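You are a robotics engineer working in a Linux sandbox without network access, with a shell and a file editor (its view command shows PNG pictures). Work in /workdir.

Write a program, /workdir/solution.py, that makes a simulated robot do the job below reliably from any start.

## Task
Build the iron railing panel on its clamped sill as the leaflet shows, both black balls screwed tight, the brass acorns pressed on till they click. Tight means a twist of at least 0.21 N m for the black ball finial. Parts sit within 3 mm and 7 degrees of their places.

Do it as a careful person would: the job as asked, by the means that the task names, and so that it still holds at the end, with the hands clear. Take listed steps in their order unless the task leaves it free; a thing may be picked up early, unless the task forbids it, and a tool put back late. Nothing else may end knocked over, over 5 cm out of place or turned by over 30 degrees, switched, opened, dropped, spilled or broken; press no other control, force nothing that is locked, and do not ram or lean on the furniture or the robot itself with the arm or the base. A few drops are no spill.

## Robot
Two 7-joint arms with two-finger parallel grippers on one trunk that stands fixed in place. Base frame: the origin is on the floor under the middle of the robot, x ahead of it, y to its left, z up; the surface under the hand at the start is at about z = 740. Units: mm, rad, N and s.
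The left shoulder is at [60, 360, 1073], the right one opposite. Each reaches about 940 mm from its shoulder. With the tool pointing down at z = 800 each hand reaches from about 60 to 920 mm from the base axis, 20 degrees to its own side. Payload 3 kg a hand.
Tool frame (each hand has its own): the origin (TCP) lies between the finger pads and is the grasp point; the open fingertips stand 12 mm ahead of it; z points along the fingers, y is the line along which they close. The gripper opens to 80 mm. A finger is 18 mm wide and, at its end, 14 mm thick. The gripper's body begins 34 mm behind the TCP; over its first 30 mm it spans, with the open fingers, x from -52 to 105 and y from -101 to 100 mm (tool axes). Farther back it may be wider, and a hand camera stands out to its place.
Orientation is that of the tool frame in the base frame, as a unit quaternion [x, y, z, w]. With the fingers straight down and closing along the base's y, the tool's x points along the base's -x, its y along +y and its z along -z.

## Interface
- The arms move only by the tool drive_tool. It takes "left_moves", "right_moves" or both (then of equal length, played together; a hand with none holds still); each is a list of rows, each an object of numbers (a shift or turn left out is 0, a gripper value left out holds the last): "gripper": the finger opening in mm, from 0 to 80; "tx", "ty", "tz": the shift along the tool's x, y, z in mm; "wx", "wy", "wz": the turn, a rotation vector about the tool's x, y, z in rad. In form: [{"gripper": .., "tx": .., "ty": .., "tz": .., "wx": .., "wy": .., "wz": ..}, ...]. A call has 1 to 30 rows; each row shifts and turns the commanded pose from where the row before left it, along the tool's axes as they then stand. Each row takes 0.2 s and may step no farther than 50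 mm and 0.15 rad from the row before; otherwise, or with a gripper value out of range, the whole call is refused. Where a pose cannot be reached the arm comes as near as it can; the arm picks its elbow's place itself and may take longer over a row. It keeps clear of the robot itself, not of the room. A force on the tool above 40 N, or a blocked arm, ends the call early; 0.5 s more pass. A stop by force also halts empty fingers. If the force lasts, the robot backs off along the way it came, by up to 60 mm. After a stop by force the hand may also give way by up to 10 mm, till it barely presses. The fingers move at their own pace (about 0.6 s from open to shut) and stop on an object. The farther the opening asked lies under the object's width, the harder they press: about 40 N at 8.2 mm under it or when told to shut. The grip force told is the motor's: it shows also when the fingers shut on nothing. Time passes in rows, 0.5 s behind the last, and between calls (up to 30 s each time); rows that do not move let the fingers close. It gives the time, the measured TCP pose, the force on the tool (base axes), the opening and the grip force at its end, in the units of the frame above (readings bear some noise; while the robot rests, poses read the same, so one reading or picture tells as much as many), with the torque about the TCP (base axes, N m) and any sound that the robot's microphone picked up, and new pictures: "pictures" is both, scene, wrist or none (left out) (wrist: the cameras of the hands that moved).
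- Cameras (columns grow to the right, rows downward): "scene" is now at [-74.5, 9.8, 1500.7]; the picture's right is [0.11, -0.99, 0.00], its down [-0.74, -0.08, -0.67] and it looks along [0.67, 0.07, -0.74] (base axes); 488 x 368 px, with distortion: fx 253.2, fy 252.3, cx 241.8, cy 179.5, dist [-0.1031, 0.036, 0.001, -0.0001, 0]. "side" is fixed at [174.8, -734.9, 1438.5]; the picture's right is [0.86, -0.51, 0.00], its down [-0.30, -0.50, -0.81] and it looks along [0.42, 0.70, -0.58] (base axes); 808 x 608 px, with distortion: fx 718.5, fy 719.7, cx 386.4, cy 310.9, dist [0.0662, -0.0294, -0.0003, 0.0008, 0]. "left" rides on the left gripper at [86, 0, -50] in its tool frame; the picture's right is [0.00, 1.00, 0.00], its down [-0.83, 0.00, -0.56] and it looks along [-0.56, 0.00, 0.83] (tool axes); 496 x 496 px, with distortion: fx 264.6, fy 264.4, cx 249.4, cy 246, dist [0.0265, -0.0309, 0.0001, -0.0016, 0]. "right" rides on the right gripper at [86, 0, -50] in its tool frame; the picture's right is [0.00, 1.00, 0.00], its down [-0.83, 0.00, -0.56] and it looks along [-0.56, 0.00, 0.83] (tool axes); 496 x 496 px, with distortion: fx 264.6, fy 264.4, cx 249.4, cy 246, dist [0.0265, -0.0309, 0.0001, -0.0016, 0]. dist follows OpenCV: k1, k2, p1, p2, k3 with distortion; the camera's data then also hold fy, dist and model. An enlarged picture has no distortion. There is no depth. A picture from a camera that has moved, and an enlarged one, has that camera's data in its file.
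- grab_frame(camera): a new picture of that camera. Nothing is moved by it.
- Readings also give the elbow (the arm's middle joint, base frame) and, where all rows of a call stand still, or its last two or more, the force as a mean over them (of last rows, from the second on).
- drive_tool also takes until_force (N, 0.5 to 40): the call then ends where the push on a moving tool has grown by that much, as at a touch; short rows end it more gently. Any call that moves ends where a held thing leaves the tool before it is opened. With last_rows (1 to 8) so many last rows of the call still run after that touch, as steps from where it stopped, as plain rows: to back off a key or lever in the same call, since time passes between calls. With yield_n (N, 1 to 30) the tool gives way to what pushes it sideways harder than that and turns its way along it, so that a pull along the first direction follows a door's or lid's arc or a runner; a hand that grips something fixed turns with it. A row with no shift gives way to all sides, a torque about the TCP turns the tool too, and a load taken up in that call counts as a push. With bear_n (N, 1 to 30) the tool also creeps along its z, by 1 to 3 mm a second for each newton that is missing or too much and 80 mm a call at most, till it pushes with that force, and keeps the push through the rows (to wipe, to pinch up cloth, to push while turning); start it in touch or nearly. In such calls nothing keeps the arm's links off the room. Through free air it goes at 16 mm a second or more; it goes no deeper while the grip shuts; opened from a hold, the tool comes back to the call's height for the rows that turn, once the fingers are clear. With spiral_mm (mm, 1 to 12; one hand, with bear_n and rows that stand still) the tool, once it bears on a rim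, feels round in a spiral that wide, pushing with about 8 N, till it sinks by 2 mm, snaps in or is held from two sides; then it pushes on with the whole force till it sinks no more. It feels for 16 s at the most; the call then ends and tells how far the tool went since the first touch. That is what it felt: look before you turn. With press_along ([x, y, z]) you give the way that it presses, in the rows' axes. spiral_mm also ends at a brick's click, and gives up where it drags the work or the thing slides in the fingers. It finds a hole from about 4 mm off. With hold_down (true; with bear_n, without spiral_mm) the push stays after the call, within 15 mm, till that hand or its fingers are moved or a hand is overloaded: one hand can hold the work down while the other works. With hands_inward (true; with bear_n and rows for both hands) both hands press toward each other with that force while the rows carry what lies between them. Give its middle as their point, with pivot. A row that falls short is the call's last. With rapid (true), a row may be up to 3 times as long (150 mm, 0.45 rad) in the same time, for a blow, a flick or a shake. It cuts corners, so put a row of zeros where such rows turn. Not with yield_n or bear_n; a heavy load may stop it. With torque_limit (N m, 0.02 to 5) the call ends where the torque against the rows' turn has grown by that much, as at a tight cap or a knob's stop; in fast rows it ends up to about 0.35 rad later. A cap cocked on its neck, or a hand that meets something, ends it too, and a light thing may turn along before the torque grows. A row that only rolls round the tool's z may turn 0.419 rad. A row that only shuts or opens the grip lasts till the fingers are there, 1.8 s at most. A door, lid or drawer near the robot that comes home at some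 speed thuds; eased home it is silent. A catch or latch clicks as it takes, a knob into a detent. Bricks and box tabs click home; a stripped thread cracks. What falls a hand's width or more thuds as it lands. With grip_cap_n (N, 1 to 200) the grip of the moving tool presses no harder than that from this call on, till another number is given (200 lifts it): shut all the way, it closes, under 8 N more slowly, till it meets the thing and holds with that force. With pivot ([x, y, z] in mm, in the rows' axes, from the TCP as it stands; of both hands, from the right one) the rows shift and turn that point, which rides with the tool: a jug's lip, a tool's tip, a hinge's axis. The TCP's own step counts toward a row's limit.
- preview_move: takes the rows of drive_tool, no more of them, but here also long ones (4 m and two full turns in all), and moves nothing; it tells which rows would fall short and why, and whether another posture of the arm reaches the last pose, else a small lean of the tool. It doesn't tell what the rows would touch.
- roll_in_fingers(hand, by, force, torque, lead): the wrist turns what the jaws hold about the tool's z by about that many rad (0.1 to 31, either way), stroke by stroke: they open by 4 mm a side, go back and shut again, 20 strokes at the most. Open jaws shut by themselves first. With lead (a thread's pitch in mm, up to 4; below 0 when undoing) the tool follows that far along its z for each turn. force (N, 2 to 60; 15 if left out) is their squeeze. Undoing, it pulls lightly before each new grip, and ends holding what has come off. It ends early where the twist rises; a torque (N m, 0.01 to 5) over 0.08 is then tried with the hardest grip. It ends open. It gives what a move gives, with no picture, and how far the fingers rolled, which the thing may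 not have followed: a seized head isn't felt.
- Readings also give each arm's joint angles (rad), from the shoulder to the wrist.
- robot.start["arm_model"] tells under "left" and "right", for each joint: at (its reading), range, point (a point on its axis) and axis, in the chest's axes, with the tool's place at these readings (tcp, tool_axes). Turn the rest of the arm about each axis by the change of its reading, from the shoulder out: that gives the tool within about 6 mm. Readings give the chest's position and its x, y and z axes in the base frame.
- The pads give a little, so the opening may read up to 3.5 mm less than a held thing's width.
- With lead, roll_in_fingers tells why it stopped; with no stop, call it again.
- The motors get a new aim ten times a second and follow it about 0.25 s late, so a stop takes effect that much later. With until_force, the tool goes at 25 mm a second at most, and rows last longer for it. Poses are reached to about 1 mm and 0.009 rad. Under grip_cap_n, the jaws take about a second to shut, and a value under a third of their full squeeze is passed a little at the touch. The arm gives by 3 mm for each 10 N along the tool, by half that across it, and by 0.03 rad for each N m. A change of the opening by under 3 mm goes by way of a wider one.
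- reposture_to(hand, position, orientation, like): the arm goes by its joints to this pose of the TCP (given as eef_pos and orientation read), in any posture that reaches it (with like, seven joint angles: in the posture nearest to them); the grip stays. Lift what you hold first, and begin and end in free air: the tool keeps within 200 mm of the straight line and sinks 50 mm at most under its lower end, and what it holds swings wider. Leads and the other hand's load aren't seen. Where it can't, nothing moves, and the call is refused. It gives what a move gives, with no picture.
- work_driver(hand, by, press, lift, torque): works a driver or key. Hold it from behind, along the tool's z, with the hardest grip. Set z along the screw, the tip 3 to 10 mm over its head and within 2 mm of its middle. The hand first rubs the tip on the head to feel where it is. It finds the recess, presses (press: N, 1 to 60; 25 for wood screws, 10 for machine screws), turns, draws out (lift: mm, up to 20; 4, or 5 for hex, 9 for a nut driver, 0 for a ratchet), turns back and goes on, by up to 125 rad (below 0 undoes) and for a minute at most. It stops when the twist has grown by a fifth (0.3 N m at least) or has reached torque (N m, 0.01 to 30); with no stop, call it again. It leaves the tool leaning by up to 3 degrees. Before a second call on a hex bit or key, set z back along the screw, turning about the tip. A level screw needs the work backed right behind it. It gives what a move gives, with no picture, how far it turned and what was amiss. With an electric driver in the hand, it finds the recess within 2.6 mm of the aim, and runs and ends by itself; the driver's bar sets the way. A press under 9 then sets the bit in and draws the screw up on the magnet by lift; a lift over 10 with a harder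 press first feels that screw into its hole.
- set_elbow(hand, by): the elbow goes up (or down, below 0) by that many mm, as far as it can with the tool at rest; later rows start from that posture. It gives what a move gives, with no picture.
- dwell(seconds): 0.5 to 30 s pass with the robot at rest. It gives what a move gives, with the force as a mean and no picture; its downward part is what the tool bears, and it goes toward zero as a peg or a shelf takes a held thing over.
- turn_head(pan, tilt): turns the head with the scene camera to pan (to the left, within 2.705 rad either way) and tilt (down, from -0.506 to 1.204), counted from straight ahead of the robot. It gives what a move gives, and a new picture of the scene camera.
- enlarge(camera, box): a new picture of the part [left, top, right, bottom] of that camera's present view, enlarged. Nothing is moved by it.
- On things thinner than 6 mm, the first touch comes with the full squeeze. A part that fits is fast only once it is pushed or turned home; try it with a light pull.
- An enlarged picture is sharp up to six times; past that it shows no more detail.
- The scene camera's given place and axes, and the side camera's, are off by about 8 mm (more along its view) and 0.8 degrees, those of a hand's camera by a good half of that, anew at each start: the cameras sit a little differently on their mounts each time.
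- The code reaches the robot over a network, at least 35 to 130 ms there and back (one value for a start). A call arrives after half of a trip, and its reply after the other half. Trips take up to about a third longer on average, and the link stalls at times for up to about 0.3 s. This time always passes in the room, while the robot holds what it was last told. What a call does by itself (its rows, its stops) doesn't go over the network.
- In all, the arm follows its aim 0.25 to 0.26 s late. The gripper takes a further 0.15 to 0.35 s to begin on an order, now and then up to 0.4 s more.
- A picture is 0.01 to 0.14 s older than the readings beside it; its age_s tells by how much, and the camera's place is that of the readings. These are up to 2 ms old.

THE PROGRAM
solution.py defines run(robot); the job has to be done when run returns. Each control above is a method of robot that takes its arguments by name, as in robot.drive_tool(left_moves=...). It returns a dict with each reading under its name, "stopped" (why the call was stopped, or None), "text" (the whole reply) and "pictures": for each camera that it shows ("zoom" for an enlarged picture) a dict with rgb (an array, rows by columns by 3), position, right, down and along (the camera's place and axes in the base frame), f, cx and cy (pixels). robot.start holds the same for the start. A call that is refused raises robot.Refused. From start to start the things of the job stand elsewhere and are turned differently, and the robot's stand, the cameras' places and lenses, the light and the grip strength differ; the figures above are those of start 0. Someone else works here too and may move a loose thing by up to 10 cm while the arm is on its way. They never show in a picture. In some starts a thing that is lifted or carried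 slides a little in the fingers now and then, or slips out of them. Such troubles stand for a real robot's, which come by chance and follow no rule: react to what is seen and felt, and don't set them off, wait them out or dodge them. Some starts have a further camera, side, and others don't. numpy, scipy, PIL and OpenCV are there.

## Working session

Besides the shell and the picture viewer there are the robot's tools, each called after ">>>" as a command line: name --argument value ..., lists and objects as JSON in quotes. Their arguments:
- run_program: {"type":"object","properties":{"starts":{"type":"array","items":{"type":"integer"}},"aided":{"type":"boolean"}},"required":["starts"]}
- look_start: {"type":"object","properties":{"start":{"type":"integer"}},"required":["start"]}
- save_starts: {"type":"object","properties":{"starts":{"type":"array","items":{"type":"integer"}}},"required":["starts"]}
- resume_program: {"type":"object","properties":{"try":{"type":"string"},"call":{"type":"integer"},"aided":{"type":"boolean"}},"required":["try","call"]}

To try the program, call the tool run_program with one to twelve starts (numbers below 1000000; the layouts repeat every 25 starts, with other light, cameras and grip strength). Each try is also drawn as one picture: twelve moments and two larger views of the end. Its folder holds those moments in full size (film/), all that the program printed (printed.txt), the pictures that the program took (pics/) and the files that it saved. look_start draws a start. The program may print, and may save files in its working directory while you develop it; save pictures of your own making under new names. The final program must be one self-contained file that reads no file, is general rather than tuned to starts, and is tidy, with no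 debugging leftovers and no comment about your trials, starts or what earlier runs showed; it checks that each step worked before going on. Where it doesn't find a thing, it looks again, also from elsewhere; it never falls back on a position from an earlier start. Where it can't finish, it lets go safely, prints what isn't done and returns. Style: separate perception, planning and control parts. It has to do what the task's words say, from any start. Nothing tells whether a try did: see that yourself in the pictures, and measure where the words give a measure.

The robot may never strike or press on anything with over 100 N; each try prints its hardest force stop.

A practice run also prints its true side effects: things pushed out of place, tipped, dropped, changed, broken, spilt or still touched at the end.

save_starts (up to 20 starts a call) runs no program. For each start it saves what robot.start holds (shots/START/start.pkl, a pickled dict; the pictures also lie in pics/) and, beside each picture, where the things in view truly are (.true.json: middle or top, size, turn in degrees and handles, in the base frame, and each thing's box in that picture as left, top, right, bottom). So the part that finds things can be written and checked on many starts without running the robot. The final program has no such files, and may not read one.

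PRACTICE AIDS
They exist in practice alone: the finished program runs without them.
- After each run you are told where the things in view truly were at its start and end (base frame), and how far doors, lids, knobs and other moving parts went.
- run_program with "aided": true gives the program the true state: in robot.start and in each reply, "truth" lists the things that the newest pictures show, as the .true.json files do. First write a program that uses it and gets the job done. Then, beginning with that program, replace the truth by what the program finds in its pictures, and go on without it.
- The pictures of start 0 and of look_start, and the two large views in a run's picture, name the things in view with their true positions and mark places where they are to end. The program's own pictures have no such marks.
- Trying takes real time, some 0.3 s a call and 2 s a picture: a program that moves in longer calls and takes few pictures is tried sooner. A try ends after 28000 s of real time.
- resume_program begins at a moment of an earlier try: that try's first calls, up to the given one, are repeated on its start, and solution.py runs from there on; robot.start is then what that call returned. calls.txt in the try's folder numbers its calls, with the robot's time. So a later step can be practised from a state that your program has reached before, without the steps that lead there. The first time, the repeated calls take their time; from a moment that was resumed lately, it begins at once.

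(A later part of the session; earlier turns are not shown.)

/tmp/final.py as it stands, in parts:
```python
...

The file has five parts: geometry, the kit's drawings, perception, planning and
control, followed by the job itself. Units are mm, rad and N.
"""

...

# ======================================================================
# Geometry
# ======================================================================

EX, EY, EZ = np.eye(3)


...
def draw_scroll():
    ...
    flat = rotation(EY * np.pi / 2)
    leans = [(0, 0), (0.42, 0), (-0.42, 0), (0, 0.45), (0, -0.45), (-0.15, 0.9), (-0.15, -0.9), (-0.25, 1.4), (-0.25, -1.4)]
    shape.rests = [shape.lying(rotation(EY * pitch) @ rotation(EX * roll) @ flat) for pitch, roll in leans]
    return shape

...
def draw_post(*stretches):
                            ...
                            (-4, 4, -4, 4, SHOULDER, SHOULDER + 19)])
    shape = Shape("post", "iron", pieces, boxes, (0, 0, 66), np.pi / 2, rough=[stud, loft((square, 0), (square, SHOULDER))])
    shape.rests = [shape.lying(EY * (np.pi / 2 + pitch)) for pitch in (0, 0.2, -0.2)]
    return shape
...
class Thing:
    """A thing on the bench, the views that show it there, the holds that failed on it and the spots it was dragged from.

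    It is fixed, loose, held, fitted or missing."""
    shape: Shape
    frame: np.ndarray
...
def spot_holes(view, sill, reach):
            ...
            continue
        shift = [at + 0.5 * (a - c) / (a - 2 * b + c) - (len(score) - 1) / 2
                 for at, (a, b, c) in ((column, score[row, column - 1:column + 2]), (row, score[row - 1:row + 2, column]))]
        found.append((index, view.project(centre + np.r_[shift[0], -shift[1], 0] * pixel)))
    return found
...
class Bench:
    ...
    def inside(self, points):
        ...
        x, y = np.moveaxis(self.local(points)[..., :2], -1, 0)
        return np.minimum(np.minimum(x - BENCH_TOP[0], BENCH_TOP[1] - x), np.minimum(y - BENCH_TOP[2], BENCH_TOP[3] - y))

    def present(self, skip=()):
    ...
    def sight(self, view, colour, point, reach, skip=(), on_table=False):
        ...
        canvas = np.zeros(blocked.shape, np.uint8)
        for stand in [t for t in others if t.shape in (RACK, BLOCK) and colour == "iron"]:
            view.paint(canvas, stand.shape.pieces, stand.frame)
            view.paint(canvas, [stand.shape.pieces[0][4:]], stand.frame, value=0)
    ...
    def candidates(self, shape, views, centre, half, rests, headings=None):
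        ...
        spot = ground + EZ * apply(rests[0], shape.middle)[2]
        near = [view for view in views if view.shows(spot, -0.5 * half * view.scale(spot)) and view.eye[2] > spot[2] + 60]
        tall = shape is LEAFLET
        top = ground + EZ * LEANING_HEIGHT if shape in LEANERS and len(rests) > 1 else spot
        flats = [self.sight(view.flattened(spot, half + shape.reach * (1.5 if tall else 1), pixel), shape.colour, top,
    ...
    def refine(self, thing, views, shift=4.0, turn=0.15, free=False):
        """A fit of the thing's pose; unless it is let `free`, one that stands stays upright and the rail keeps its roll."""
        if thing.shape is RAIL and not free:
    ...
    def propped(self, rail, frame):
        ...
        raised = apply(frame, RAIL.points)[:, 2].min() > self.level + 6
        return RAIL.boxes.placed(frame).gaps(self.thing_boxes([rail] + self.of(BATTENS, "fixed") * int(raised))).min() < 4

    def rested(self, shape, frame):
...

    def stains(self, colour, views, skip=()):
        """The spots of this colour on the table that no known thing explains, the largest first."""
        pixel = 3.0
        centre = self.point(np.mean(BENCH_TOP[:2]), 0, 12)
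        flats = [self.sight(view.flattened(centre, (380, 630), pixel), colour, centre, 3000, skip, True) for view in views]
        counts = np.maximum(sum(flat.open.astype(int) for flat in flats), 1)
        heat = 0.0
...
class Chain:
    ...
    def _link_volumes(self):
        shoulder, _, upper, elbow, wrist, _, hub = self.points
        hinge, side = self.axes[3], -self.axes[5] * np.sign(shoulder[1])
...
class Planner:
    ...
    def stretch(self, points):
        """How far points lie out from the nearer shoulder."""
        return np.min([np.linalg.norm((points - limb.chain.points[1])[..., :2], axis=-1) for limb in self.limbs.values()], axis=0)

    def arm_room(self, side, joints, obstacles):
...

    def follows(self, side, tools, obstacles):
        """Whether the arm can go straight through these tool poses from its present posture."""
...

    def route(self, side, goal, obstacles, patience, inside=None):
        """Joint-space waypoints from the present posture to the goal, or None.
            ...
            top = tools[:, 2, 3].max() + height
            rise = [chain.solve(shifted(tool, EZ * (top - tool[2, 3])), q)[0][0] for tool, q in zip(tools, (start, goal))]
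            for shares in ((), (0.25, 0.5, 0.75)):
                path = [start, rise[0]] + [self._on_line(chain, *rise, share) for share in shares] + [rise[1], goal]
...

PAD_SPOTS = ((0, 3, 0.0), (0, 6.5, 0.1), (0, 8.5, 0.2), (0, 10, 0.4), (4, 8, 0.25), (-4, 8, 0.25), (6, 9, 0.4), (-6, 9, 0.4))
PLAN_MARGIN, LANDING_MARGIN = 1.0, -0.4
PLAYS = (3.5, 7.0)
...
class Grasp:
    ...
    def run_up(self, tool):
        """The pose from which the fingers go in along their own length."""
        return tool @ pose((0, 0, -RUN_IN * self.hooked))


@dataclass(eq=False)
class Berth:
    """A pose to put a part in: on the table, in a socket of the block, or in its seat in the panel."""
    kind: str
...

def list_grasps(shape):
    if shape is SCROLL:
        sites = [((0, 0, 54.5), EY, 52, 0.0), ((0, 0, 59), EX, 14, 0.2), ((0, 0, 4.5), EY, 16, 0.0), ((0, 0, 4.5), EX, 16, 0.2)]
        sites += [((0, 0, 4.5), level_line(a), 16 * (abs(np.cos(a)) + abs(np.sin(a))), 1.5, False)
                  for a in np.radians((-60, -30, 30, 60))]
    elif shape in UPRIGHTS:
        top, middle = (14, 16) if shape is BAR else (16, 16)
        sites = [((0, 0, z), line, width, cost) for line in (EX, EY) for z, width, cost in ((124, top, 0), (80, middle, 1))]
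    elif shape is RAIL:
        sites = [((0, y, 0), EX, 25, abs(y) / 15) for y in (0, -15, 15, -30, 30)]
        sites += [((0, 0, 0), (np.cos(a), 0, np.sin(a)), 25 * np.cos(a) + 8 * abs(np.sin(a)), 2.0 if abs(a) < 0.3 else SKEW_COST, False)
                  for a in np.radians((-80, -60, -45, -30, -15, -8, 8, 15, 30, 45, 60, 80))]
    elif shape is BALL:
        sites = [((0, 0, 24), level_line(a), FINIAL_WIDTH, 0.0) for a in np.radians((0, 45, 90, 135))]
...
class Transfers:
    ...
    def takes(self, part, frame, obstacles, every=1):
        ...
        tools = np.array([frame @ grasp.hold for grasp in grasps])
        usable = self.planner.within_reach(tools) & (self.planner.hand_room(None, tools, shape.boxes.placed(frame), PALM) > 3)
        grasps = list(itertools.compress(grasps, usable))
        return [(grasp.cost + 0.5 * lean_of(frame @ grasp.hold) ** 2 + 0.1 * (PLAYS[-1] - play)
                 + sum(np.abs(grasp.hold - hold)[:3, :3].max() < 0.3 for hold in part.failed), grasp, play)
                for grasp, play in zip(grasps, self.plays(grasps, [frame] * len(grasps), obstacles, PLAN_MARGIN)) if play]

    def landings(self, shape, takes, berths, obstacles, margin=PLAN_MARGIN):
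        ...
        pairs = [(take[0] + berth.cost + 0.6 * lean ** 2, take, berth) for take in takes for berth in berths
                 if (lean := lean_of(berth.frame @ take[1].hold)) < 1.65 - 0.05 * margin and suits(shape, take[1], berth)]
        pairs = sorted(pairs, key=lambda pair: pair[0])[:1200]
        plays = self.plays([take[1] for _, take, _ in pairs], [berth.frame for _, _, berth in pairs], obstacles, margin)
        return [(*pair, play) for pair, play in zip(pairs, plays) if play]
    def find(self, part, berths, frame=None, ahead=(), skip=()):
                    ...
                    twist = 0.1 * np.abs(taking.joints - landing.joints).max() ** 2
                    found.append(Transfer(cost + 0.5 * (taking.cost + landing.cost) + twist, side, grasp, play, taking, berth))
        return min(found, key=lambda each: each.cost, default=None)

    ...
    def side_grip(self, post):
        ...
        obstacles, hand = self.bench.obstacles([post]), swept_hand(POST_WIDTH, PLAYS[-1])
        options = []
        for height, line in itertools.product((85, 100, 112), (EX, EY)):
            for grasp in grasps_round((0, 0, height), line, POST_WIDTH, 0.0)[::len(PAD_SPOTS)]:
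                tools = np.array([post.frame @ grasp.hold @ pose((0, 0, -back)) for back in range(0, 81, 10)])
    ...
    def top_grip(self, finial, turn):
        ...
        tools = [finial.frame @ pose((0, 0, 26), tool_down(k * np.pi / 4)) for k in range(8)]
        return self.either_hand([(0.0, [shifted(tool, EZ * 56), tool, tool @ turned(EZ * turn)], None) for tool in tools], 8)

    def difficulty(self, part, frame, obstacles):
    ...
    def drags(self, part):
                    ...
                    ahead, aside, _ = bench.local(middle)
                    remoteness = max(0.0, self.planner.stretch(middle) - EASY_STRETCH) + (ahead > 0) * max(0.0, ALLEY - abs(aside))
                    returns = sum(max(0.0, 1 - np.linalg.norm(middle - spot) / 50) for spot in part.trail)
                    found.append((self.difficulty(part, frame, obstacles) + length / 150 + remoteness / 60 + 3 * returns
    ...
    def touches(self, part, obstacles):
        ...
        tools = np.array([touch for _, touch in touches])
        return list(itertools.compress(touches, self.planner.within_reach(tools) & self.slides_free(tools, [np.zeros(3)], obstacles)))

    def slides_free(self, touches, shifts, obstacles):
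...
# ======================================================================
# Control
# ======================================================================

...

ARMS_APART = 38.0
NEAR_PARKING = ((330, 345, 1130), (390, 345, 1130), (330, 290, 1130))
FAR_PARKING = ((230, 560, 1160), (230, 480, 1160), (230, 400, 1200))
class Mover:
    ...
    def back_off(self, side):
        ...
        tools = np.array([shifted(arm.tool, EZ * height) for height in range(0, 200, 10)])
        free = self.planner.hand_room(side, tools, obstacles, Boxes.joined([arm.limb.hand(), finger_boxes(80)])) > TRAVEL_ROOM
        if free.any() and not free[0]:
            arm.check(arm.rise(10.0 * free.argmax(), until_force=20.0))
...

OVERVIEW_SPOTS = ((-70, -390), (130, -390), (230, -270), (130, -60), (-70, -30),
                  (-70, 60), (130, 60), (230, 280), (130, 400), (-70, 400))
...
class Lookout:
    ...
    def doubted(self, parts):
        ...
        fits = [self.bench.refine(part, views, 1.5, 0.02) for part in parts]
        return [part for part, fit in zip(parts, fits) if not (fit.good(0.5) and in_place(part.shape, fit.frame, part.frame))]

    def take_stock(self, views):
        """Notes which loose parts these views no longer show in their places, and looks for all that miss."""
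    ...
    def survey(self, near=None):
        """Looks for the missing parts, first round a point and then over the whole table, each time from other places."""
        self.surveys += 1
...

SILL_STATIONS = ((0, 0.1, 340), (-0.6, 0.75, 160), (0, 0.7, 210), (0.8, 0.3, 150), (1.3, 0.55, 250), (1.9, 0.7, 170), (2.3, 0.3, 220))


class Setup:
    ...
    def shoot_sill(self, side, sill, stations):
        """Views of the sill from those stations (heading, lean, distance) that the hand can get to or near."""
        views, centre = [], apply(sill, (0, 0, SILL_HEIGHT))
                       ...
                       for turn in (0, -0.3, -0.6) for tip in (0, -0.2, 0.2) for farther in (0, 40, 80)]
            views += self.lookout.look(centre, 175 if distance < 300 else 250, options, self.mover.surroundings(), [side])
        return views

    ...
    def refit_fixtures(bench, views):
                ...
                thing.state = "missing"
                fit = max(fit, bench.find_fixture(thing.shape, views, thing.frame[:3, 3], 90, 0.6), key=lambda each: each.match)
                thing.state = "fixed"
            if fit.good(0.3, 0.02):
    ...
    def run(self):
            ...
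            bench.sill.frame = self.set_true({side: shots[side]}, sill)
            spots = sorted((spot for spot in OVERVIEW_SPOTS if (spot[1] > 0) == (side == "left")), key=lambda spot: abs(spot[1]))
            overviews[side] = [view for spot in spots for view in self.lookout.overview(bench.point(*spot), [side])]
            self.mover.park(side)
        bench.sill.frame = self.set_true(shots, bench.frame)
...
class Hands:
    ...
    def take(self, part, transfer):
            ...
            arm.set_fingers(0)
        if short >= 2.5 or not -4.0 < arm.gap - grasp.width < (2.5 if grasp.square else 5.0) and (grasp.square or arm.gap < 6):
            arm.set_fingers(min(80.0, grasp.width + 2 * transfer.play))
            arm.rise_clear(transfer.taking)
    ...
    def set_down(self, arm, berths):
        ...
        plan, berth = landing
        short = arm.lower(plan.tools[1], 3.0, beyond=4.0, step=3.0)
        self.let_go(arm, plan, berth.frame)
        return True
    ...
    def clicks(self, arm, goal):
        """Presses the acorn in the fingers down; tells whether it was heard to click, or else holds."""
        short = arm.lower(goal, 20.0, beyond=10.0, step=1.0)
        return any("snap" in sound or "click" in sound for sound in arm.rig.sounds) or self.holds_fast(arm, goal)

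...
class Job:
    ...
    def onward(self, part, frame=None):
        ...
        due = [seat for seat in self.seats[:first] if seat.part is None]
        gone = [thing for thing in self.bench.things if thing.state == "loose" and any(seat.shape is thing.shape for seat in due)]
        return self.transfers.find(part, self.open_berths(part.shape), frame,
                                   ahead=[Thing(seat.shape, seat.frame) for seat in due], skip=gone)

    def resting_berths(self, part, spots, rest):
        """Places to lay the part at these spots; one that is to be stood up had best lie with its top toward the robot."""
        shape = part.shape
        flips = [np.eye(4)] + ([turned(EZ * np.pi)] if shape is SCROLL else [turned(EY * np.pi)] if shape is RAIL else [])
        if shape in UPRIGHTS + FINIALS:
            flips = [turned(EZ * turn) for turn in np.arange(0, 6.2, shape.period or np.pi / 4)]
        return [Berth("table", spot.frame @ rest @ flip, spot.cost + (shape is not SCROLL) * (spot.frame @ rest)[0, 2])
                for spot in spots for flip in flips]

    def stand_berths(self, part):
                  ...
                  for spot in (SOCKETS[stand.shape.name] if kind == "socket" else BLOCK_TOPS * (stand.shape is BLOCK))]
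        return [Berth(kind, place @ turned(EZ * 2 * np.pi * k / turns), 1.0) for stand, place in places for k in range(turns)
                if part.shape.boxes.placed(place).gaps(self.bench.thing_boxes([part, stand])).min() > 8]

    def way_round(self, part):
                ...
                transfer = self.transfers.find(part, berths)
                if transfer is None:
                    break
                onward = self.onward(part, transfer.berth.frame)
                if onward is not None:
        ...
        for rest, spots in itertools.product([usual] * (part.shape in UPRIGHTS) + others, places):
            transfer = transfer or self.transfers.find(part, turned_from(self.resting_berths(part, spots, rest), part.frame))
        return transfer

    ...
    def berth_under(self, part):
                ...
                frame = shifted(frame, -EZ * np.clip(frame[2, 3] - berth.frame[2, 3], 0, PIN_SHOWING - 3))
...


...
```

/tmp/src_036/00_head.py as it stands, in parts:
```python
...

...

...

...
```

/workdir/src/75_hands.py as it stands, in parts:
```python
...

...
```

```bash
cd /workdir; cp -r src /tmp/src_pretidy; cat > /tmp/e.py <<'EOF'
import sys;sys.path.insert(0,'/workdir/dev')
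from ed import *
sub('00_head.py',('''The file has five parts: geometry, the kit's drawings, perception, planning and
control, followed by the job itself. Units are mm, rad and N.
''','''The hand cameras are set true on the sill's holes, and every part is found by fitting its
drawing to the pictures. Each part is then taken, measured in the fingers, fitted in the
leaflet's order and checked in its place; what slips, drops or is moved is looked for again.

The file's parts are geometry, the kit's drawings, perception, planning and control,
followed by the job itself. Units are mm, rad, N and N m.
'''))
sub('20_drawings.py',('''    leans = [(0, 0), (0.42, 0), (-0.42, 0), (0, 0.45), (0, -0.45), (-0.15, 0.9), (-0.15, -0.9), (-0.25, 1.4), (-0.25, -1.4)]
''','''    leans = [(0, 0), (0.42, 0), (-0.42, 0), (0, 0.45), (0, -0.45),
             (-0.15, 0.9), (-0.15, -0.9), (-0.25, 1.4), (-0.25, -1.4)]
'''),('''    shape = Shape("post", "iron", pieces, boxes, (0, 0, 66), np.pi / 2, rough=[stud, loft((square, 0), (square, SHOULDER))])
''','''    shaft = loft((square, 0), (square, SHOULDER))
    shape = Shape("post", "iron", pieces, boxes, (0, 0, 66), np.pi / 2, rough=[stud, shaft])
'''),('''    """A thing on the bench, the views that show it there, the holds that failed on it and the spots it was dragged from.

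    It is fixed, loose, held, fitted or missing."""
''','''    """A thing on the bench; its state is fixed, loose, held, fitted or missing.

    `views` show it where it is, `failed` are the holds that did not work on it,
    and `trail` the spots that it was dragged from."""
'''))
sub('33_calibration.py',('''        shift = [at + 0.5 * (a - c) / (a - 2 * b + c) - (len(score) - 1) / 2
                 for at, (a, b, c) in ((column, score[row, column - 1:column + 2]), (row, score[row - 1:row + 2, column]))]
''','''        peaks = (column, score[row, column - 1:column + 2]), (row, score[row - 1:row + 2, column])
        shift = [at + 0.5 * (a - c) / (a - 2 * b + c) - (len(score) - 1) / 2 for at, (a, b, c) in peaks]
'''))
sub('36_bench.py',('''        return np.minimum(np.minimum(x - BENCH_TOP[0], BENCH_TOP[1] - x), np.minimum(y - BENCH_TOP[2], BENCH_TOP[3] - y))
''','''        near, far, right, left = BENCH_TOP
        return np.minimum(np.minimum(x - near, far - x), np.minimum(y - right, left - y))
'''),('''        near = [view for view in views if view.shows(spot, -0.5 * half * view.scale(spot)) and view.eye[2] > spot[2] + 60]
''','''        near = [view for view in views
                if view.shows(spot, -0.5 * half * view.scale(spot)) and view.eye[2] > spot[2] + 60]
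'''),('''"""A fit of the thing's pose; unless it is let `free`, one that stands stays upright and the rail keeps its roll."""''',
'''"""A fit of the thing's pose; unless `free`, one that stands stays upright and the rail keeps its roll."""'''),
('''        return RAIL.boxes.placed(frame).gaps(self.thing_boxes([rail] + self.of(BATTENS, "fixed") * int(raised))).min() < 4
''','''        props = self.thing_boxes([rail] + (self.of(BATTENS, "fixed") if raised else []))
        return RAIL.boxes.placed(frame).gaps(props).min() < 4
'''),('''    def stains(self, colour, views, skip=()):
        """The spots of this colour on the table that no known thing explains, the largest first."""
''','''    def stains(self, colour, views):
        """The spots of this colour on the table that no known thing explains, the largest first.

        Those that are paler than the colour, as under glare, count for less."""
'''),('''        flats = [self.sight(view.flattened(centre, (380, 630), pixel), colour, centre, 3000, skip, True) for view in views]
''','''        flats = [self.sight(view.flattened(centre, (380, 630), pixel), colour, centre, 3000, on_table=True)
                 for view in views]
'''),('''        for stand in [t for t in others if t.shape in (RACK, BLOCK) and colour == "iron"]:
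''','''        for stand in [t for t in others if t.shape in (RACK, BLOCK) and colour == "iron"]:  # their sides are dark
'''))
sub('40_kinematics.py',('wrist, _, hub = self.points','wrist, _, _ = self.points'))
cut('45_planner.py','    def follows(','    def route(','')
sub('45_planner.py',('''        return np.min([np.linalg.norm((points - limb.chain.points[1])[..., :2], axis=-1) for limb in self.limbs.values()], axis=0)
''','''        shoulders = [limb.chain.points[1] for limb in self.limbs.values()]
        return np.min([np.linalg.norm((points - shoulder)[..., :2], axis=-1) for shoulder in shoulders], axis=0)
'''),('''            rise = [chain.solve(shifted(tool, EZ * (top - tool[2, 3])), q)[0][0] for tool, q in zip(tools, (start, goal))]
''','''            rise = [chain.solve(shifted(tool, EZ * (top - tool[2, 3])), joints)[0][0]
                    for tool, joints in zip(tools, (start, goal))]
'''))
sub('47_grasps.py',('''PAD_SPOTS = ((0, 3, 0.0), (0, 6.5, 0.1), (0, 8.5, 0.2), (0, 10, 0.4), (4, 8, 0.25), (-4, 8, 0.25), (6, 9, 0.4), (-6, 9, 0.4))
''','''# Where on the pads a part may be held, as (tool x, tool z, cost).
PAD_SPOTS = ((0, 3, 0.0), (0, 6.5, 0.1), (0, 8.5, 0.2), (0, 10, 0.4),
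             (4, 8, 0.25), (-4, 8, 0.25), (6, 9, 0.4), (-6, 9, 0.4))
'''),('''        return tool @ pose((0, 0, -RUN_IN * self.hooked))
''','''        return tool @ pose((0, 0, -RUN_IN * self.hooked))

    def holds_at(self, gap):
        """Whether fingers shut to this gap hold the part; one that is not gripped square may turn between them."""
        return -4.0 < gap - self.width < 2.5 if self.square else gap >= 6
'''),('''def list_grasps(shape):
''','''def list_grasps(shape):
    """All grasps of a shape, from its sites (point, closing line, width, cost[, square])."""
'''),('''        sites = [((0, 0, 54.5), EY, 52, 0.0), ((0, 0, 59), EX, 14, 0.2), ((0, 0, 4.5), EY, 16, 0.0), ((0, 0, 4.5), EX, 16, 0.2)]
''','''        sites = [((0, 0, 54.5), EY, 52, 0.0), ((0, 0, 59), EX, 14, 0.2),
                 ((0, 0, 4.5), EY, 16, 0.0), ((0, 0, 4.5), EX, 16, 0.2)]
'''),('''        top, middle = (14, 16) if shape is BAR else (16, 16)
        sites = [((0, 0, z), line, width, cost) for line in (EX, EY) for z, width, cost in ((124, top, 0), (80, middle, 1))]
''','''        levels = (124, 14 if shape is BAR else 16, 0), (80, 16, 1)
        sites = [((0, 0, z), line, width, cost) for line in (EX, EY) for z, width, cost in levels]
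'''),('''        sites += [((0, 0, 0), (np.cos(a), 0, np.sin(a)), 25 * np.cos(a) + 8 * abs(np.sin(a)), 2.0 if abs(a) < 0.3 else SKEW_COST, False)
''','''        sites += [((0, 0, 0), (np.cos(a), 0, np.sin(a)), 25 * np.cos(a) + 8 * abs(np.sin(a)),
                   2.0 if abs(a) < 0.3 else SKEW_COST, False)
'''),('''        usable = self.planner.within_reach(tools) & (self.planner.hand_room(None, tools, shape.boxes.placed(frame), PALM) > 3)
        grasps = list(itertools.compress(grasps, usable))
''','''        palm_clear = self.planner.hand_room(None, tools, shape.boxes.placed(frame), PALM) > 3
        grasps = list(itertools.compress(grasps, self.planner.within_reach(tools) & palm_clear))
        plays = self.plays(grasps, [frame] * len(grasps), obstacles, PLAN_MARGIN)
'''),('''                for grasp, play in zip(grasps, self.plays(grasps, [frame] * len(grasps), obstacles, PLAN_MARGIN)) if play]
''','''                for grasp, play in zip(grasps, plays) if play]
'''),('''                 if (lean := lean_of(berth.frame @ take[1].hold)) < 1.65 - 0.05 * margin and suits(shape, take[1], berth)]
''','''                 if (lean := lean_of(berth.frame @ take[1].hold)) < 1.65 - 0.05 * margin
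                 and suits(shape, take[1], berth)]
'''),('''                    found.append(Transfer(cost + 0.5 * (taking.cost + landing.cost) + twist, side, grasp, play, taking, berth))
''','''                    total = cost + 0.5 * (taking.cost + landing.cost) + twist
                    found.append(Transfer(total, side, grasp, play, taking, berth))
'''),('''        return self.either_hand([(0.0, [shifted(tool, EZ * 56), tool, tool @ turned(EZ * turn)], None) for tool in tools], 8)
''','''        options = [(0.0, [shifted(tool, EZ * 56), tool, tool @ turned(EZ * turn)], None) for tool in tools]
        return self.either_hand(options, keep=8)
'''),('''                    remoteness = max(0.0, self.planner.stretch(middle) - EASY_STRETCH) + (ahead > 0) * max(0.0, ALLEY - abs(aside))
''','''                    remoteness = (max(0.0, self.planner.stretch(middle) - EASY_STRETCH)
                                  + (ahead > 0) * max(0.0, ALLEY - abs(aside)))
'''),('''        return list(itertools.compress(touches, self.planner.within_reach(tools) & self.slides_free(tools, [np.zeros(3)], obstacles)))
''','''        usable = self.planner.within_reach(tools) & self.slides_free(tools, [np.zeros(3)], obstacles)
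        return list(itertools.compress(touches, usable))
'''))
sub('50_control.py',('# Control\n','# Control: the robot\'s calls and one arm\'s moves\n'))
sub('55_mover.py',('ARMS_APART = 38.0\n','''# ======================================================================
# Control: free moves of both arms
# ======================================================================

ARMS_APART = 38.0
'''),('''        free = self.planner.hand_room(side, tools, obstacles, Boxes.joined([arm.limb.hand(), finger_boxes(80)])) > TRAVEL_ROOM
''','''        hand = Boxes.joined([arm.limb.hand(), finger_boxes(80)])
        free = self.planner.hand_room(side, tools, obstacles, hand) > TRAVEL_ROOM
'''))
sub('60_eyes.py',('OVERVIEW_SPOTS = (','''# ======================================================================
# Control: taking the cameras to what is to be seen
# ======================================================================

# The spots of the bench, in the sill's frame, over which wide views cover the table.
OVERVIEW_SPOTS = ('''),('''        options = []
        for heading, lean in itertools.product(np.arange(-6, 6) * np.pi / 6, (0.9, 1.1, 0.6) if beside else (0.35, 0.65)):
''','''        leans, options = (0.9, 1.1, 0.6) if beside else (0.35, 0.65), []
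        for heading, lean in itertools.product(np.arange(-6, 6) * np.pi / 6, leans):
'''),('''        return [part for part, fit in zip(parts, fits) if not (fit.good(0.5) and in_place(part.shape, fit.frame, part.frame))]
''','''        return [part for part, fit in zip(parts, fits)
                if not (fit.good(0.5) and in_place(part.shape, fit.frame, part.frame))]
'''),('''"""Looks for the missing parts, first round a point and then over the whole table, each time from other places."""''',
'''"""Looks for the missing parts round a point and then over the whole table, each time from other places."""'''))
sub('70_setup.py',('''SILL_STATIONS = ((0, 0.1, 340), (-0.6, 0.75, 160), (0, 0.7, 210), (0.8, 0.3, 150), (1.3, 0.55, 250), (1.9, 0.7, 170), (2.3, 0.3, 220))
''','''# From where each hand's camera looks at the sill, as (heading, lean, distance).
SILL_STATIONS = ((0, 0.1, 340), (-0.6, 0.75, 160), (0, 0.7, 210), (0.8, 0.3, 150),
                 (1.3, 0.55, 250), (1.9, 0.7, 170), (2.3, 0.3, 220))
'''),('''        """Views of the sill from those stations (heading, lean, distance) that the hand can get to or near."""''','''        """Views of the sill from those stations that the hand can get to or near."""'''),
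('''            views += self.lookout.look(centre, 175 if distance < 300 else 250, options, self.mover.surroundings(), [side])
''','''            half = 175 if distance < 300 else 250
            views += self.lookout.look(centre, half, options, self.mover.surroundings(), [side])
'''),('''                fit = max(fit, bench.find_fixture(thing.shape, views, thing.frame[:3, 3], 90, 0.6), key=lambda each: each.match)
''','''                anew = bench.find_fixture(thing.shape, views, thing.frame[:3, 3], 90, 0.6)
                fit = max(fit, anew, key=lambda each: each.match)
'''),('''            spots = sorted((spot for spot in OVERVIEW_SPOTS if (spot[1] > 0) == (side == "left")), key=lambda spot: abs(spot[1]))
''','''            spots = sorted((spot for spot in OVERVIEW_SPOTS if (spot[1] > 0) == (side == "left")),
                           key=lambda spot: abs(spot[1]))
'''))
sub('75_hands.py',('''        if short >= 2.5 or not -4.0 < arm.gap - grasp.width < (2.5 if grasp.square else 5.0) and (grasp.square or arm.gap < 6):
''','''        if short >= 2.5 or not grasp.holds_at(arm.gap):
'''),('''        short = arm.lower(plan.tools[1], 3.0, beyond=4.0, step=3.0)
''','''        arm.lower(plan.tools[1], 3.0, beyond=4.0, step=3.0)
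'''),("'short %.1f' % short)\n        self.let_go(arm, plan, berth.frame)\n        return True","'short %.1f' % (arm.tool[2, 3] - plan.tools[1][2, 3]))\n        self.let_go(arm, plan, berth.frame)\n        return True"),
('''        short = arm.lower(goal, 20.0, beyond=10.0, step=1.0)
        log('  pressed short %.1f' % short,''','''        arm.lower(goal, 20.0, beyond=10.0, step=1.0)
        log('  pressed short %.1f' % (arm.tool[2, 3] - goal[2, 3]),'''))
sub('80_job.py',('''        gone = [thing for thing in self.bench.things if thing.state == "loose" and any(seat.shape is thing.shape for seat in due)]
''','''        gone = [thing for thing in self.bench.things
                if thing.state == "loose" and any(seat.shape is thing.shape for seat in due)]
'''),('''"""Places to lay the part at these spots; one that is to be stood up had best lie with its top toward the robot."""''',
'''"""Places to lay the part at these spots; one that is to be stood up had best point toward the robot."""'''),
('''        flips = [np.eye(4)] + ([turned(EZ * np.pi)] if shape is SCROLL else [turned(EY * np.pi)] if shape is RAIL else [])
        if shape in UPRIGHTS + FINIALS:
            flips = [turned(EZ * turn) for turn in np.arange(0, 6.2, shape.period or np.pi / 4)]
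''','''        if shape in UPRIGHTS + FINIALS:
            flips = [turned(EZ * turn) for turn in np.arange(0, 6.2, shape.period or np.pi / 4)]
        else:
            flips = [np.eye(4), turned((EY if shape is RAIL else EZ) * np.pi)]
'''),('''        return [Berth(kind, place @ turned(EZ * 2 * np.pi * k / turns), 1.0) for stand, place in places for k in range(turns)
''','''        return [Berth(kind, place @ turned(EZ * 2 * np.pi * k / turns), 1.0)
                for stand, place in places for k in range(turns)
'''),('''            transfer = transfer or self.transfers.find(part, turned_from(self.resting_berths(part, spots, rest), part.frame))
''','''            if transfer is None:
                transfer = self.transfers.find(part, turned_from(self.resting_berths(part, spots, rest), part.frame))
'''),('''            if in_place(part.shape, frame, berth.frame) and (part.shape in FINIALS or apart(frame, berth.frame)[1] < 0.1):
''','''            square = part.shape in FINIALS or apart(frame, berth.frame)[1] < 0.1
            if square and in_place(part.shape, frame, berth.frame):
'''),('''            print("Not done: " + ", ".join(f"{names.count(name)} x {name}" for name in dict.fromkeys(names)) + " not fitted.")
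''','''            counts = ", ".join(f"{names.count(name)} x {name}" for name in dict.fromkeys(names))
            print(f"Not done: {counts} not fitted.")
'''))
EOF
python3 /tmp/e.py && python3 dev/final.py /tmp/final.py && dev/build.sh e6.py && cat dev/t6.py | head -30
```

```text
undefined set()
unused defs set()
unused attrs set()
3123 lines
from off import *
from t4 import err
class Fake:
    Refused=ValueError
def offline_job(st,key=None):
    key=key or (8,st);S=shots(key);U=pickle.load(open(rundir(key)+'/setup.pkl','rb'))
    r=Fake();r.start=tr.start(st%25);job=Job(r)
    for side,a in job.arms.items(): a.limb.joints=S[0]['joints'][side];a.limb.tool=S[0]['tools'][side]
    b=job.mover.bench=bench_of(U['things']);job.mover.unseen=Boxes.spanning([])
    if 'views' in U:
        V=[view(S[k]) for k in U['views']]
        su=Setup(job.mover,job.eyes,job.lookout);su.place_fixtures(b,V);su.place_parts(b,V)
    job.set_up(b);return job
if __name__=='__main__':
  for st in map(int,sys.argv[1:]):
    t0=time.time();job=offline_job(st);b=job.bench;T=tr.truth(st);print('setup',time.time()-t0)
    for p in b.things:
        if p.state=='missing':print('MISSING',p.shape.name)
        if p.state!='loose':continue
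        t0=time.time();t=job.onward(p);t1=time.time()
        w=t or job.way_round(p)
        print(p.shape.name,b.local(p.middle).round(),*err(p,T),'%.1f %.1f'%(t1-t0,time.time()-t1),w and (w.side,w.berth.kind,b.local(w.berth.frame[:3,3]).round().tolist(),w.grasp.width,w.play,round(w.cost,2),round(lean_of(p.frame@w.grasp.hold),2),round(lean_of(w.berth.frame@w.grasp.hold),2)))
```

```bash
cd /workdir; rm -rf /tmp/src_037; cp -r src /tmp/src_037; cp /tmp/final.py dev/final_037.py; echo ok
```

```text
ok
```

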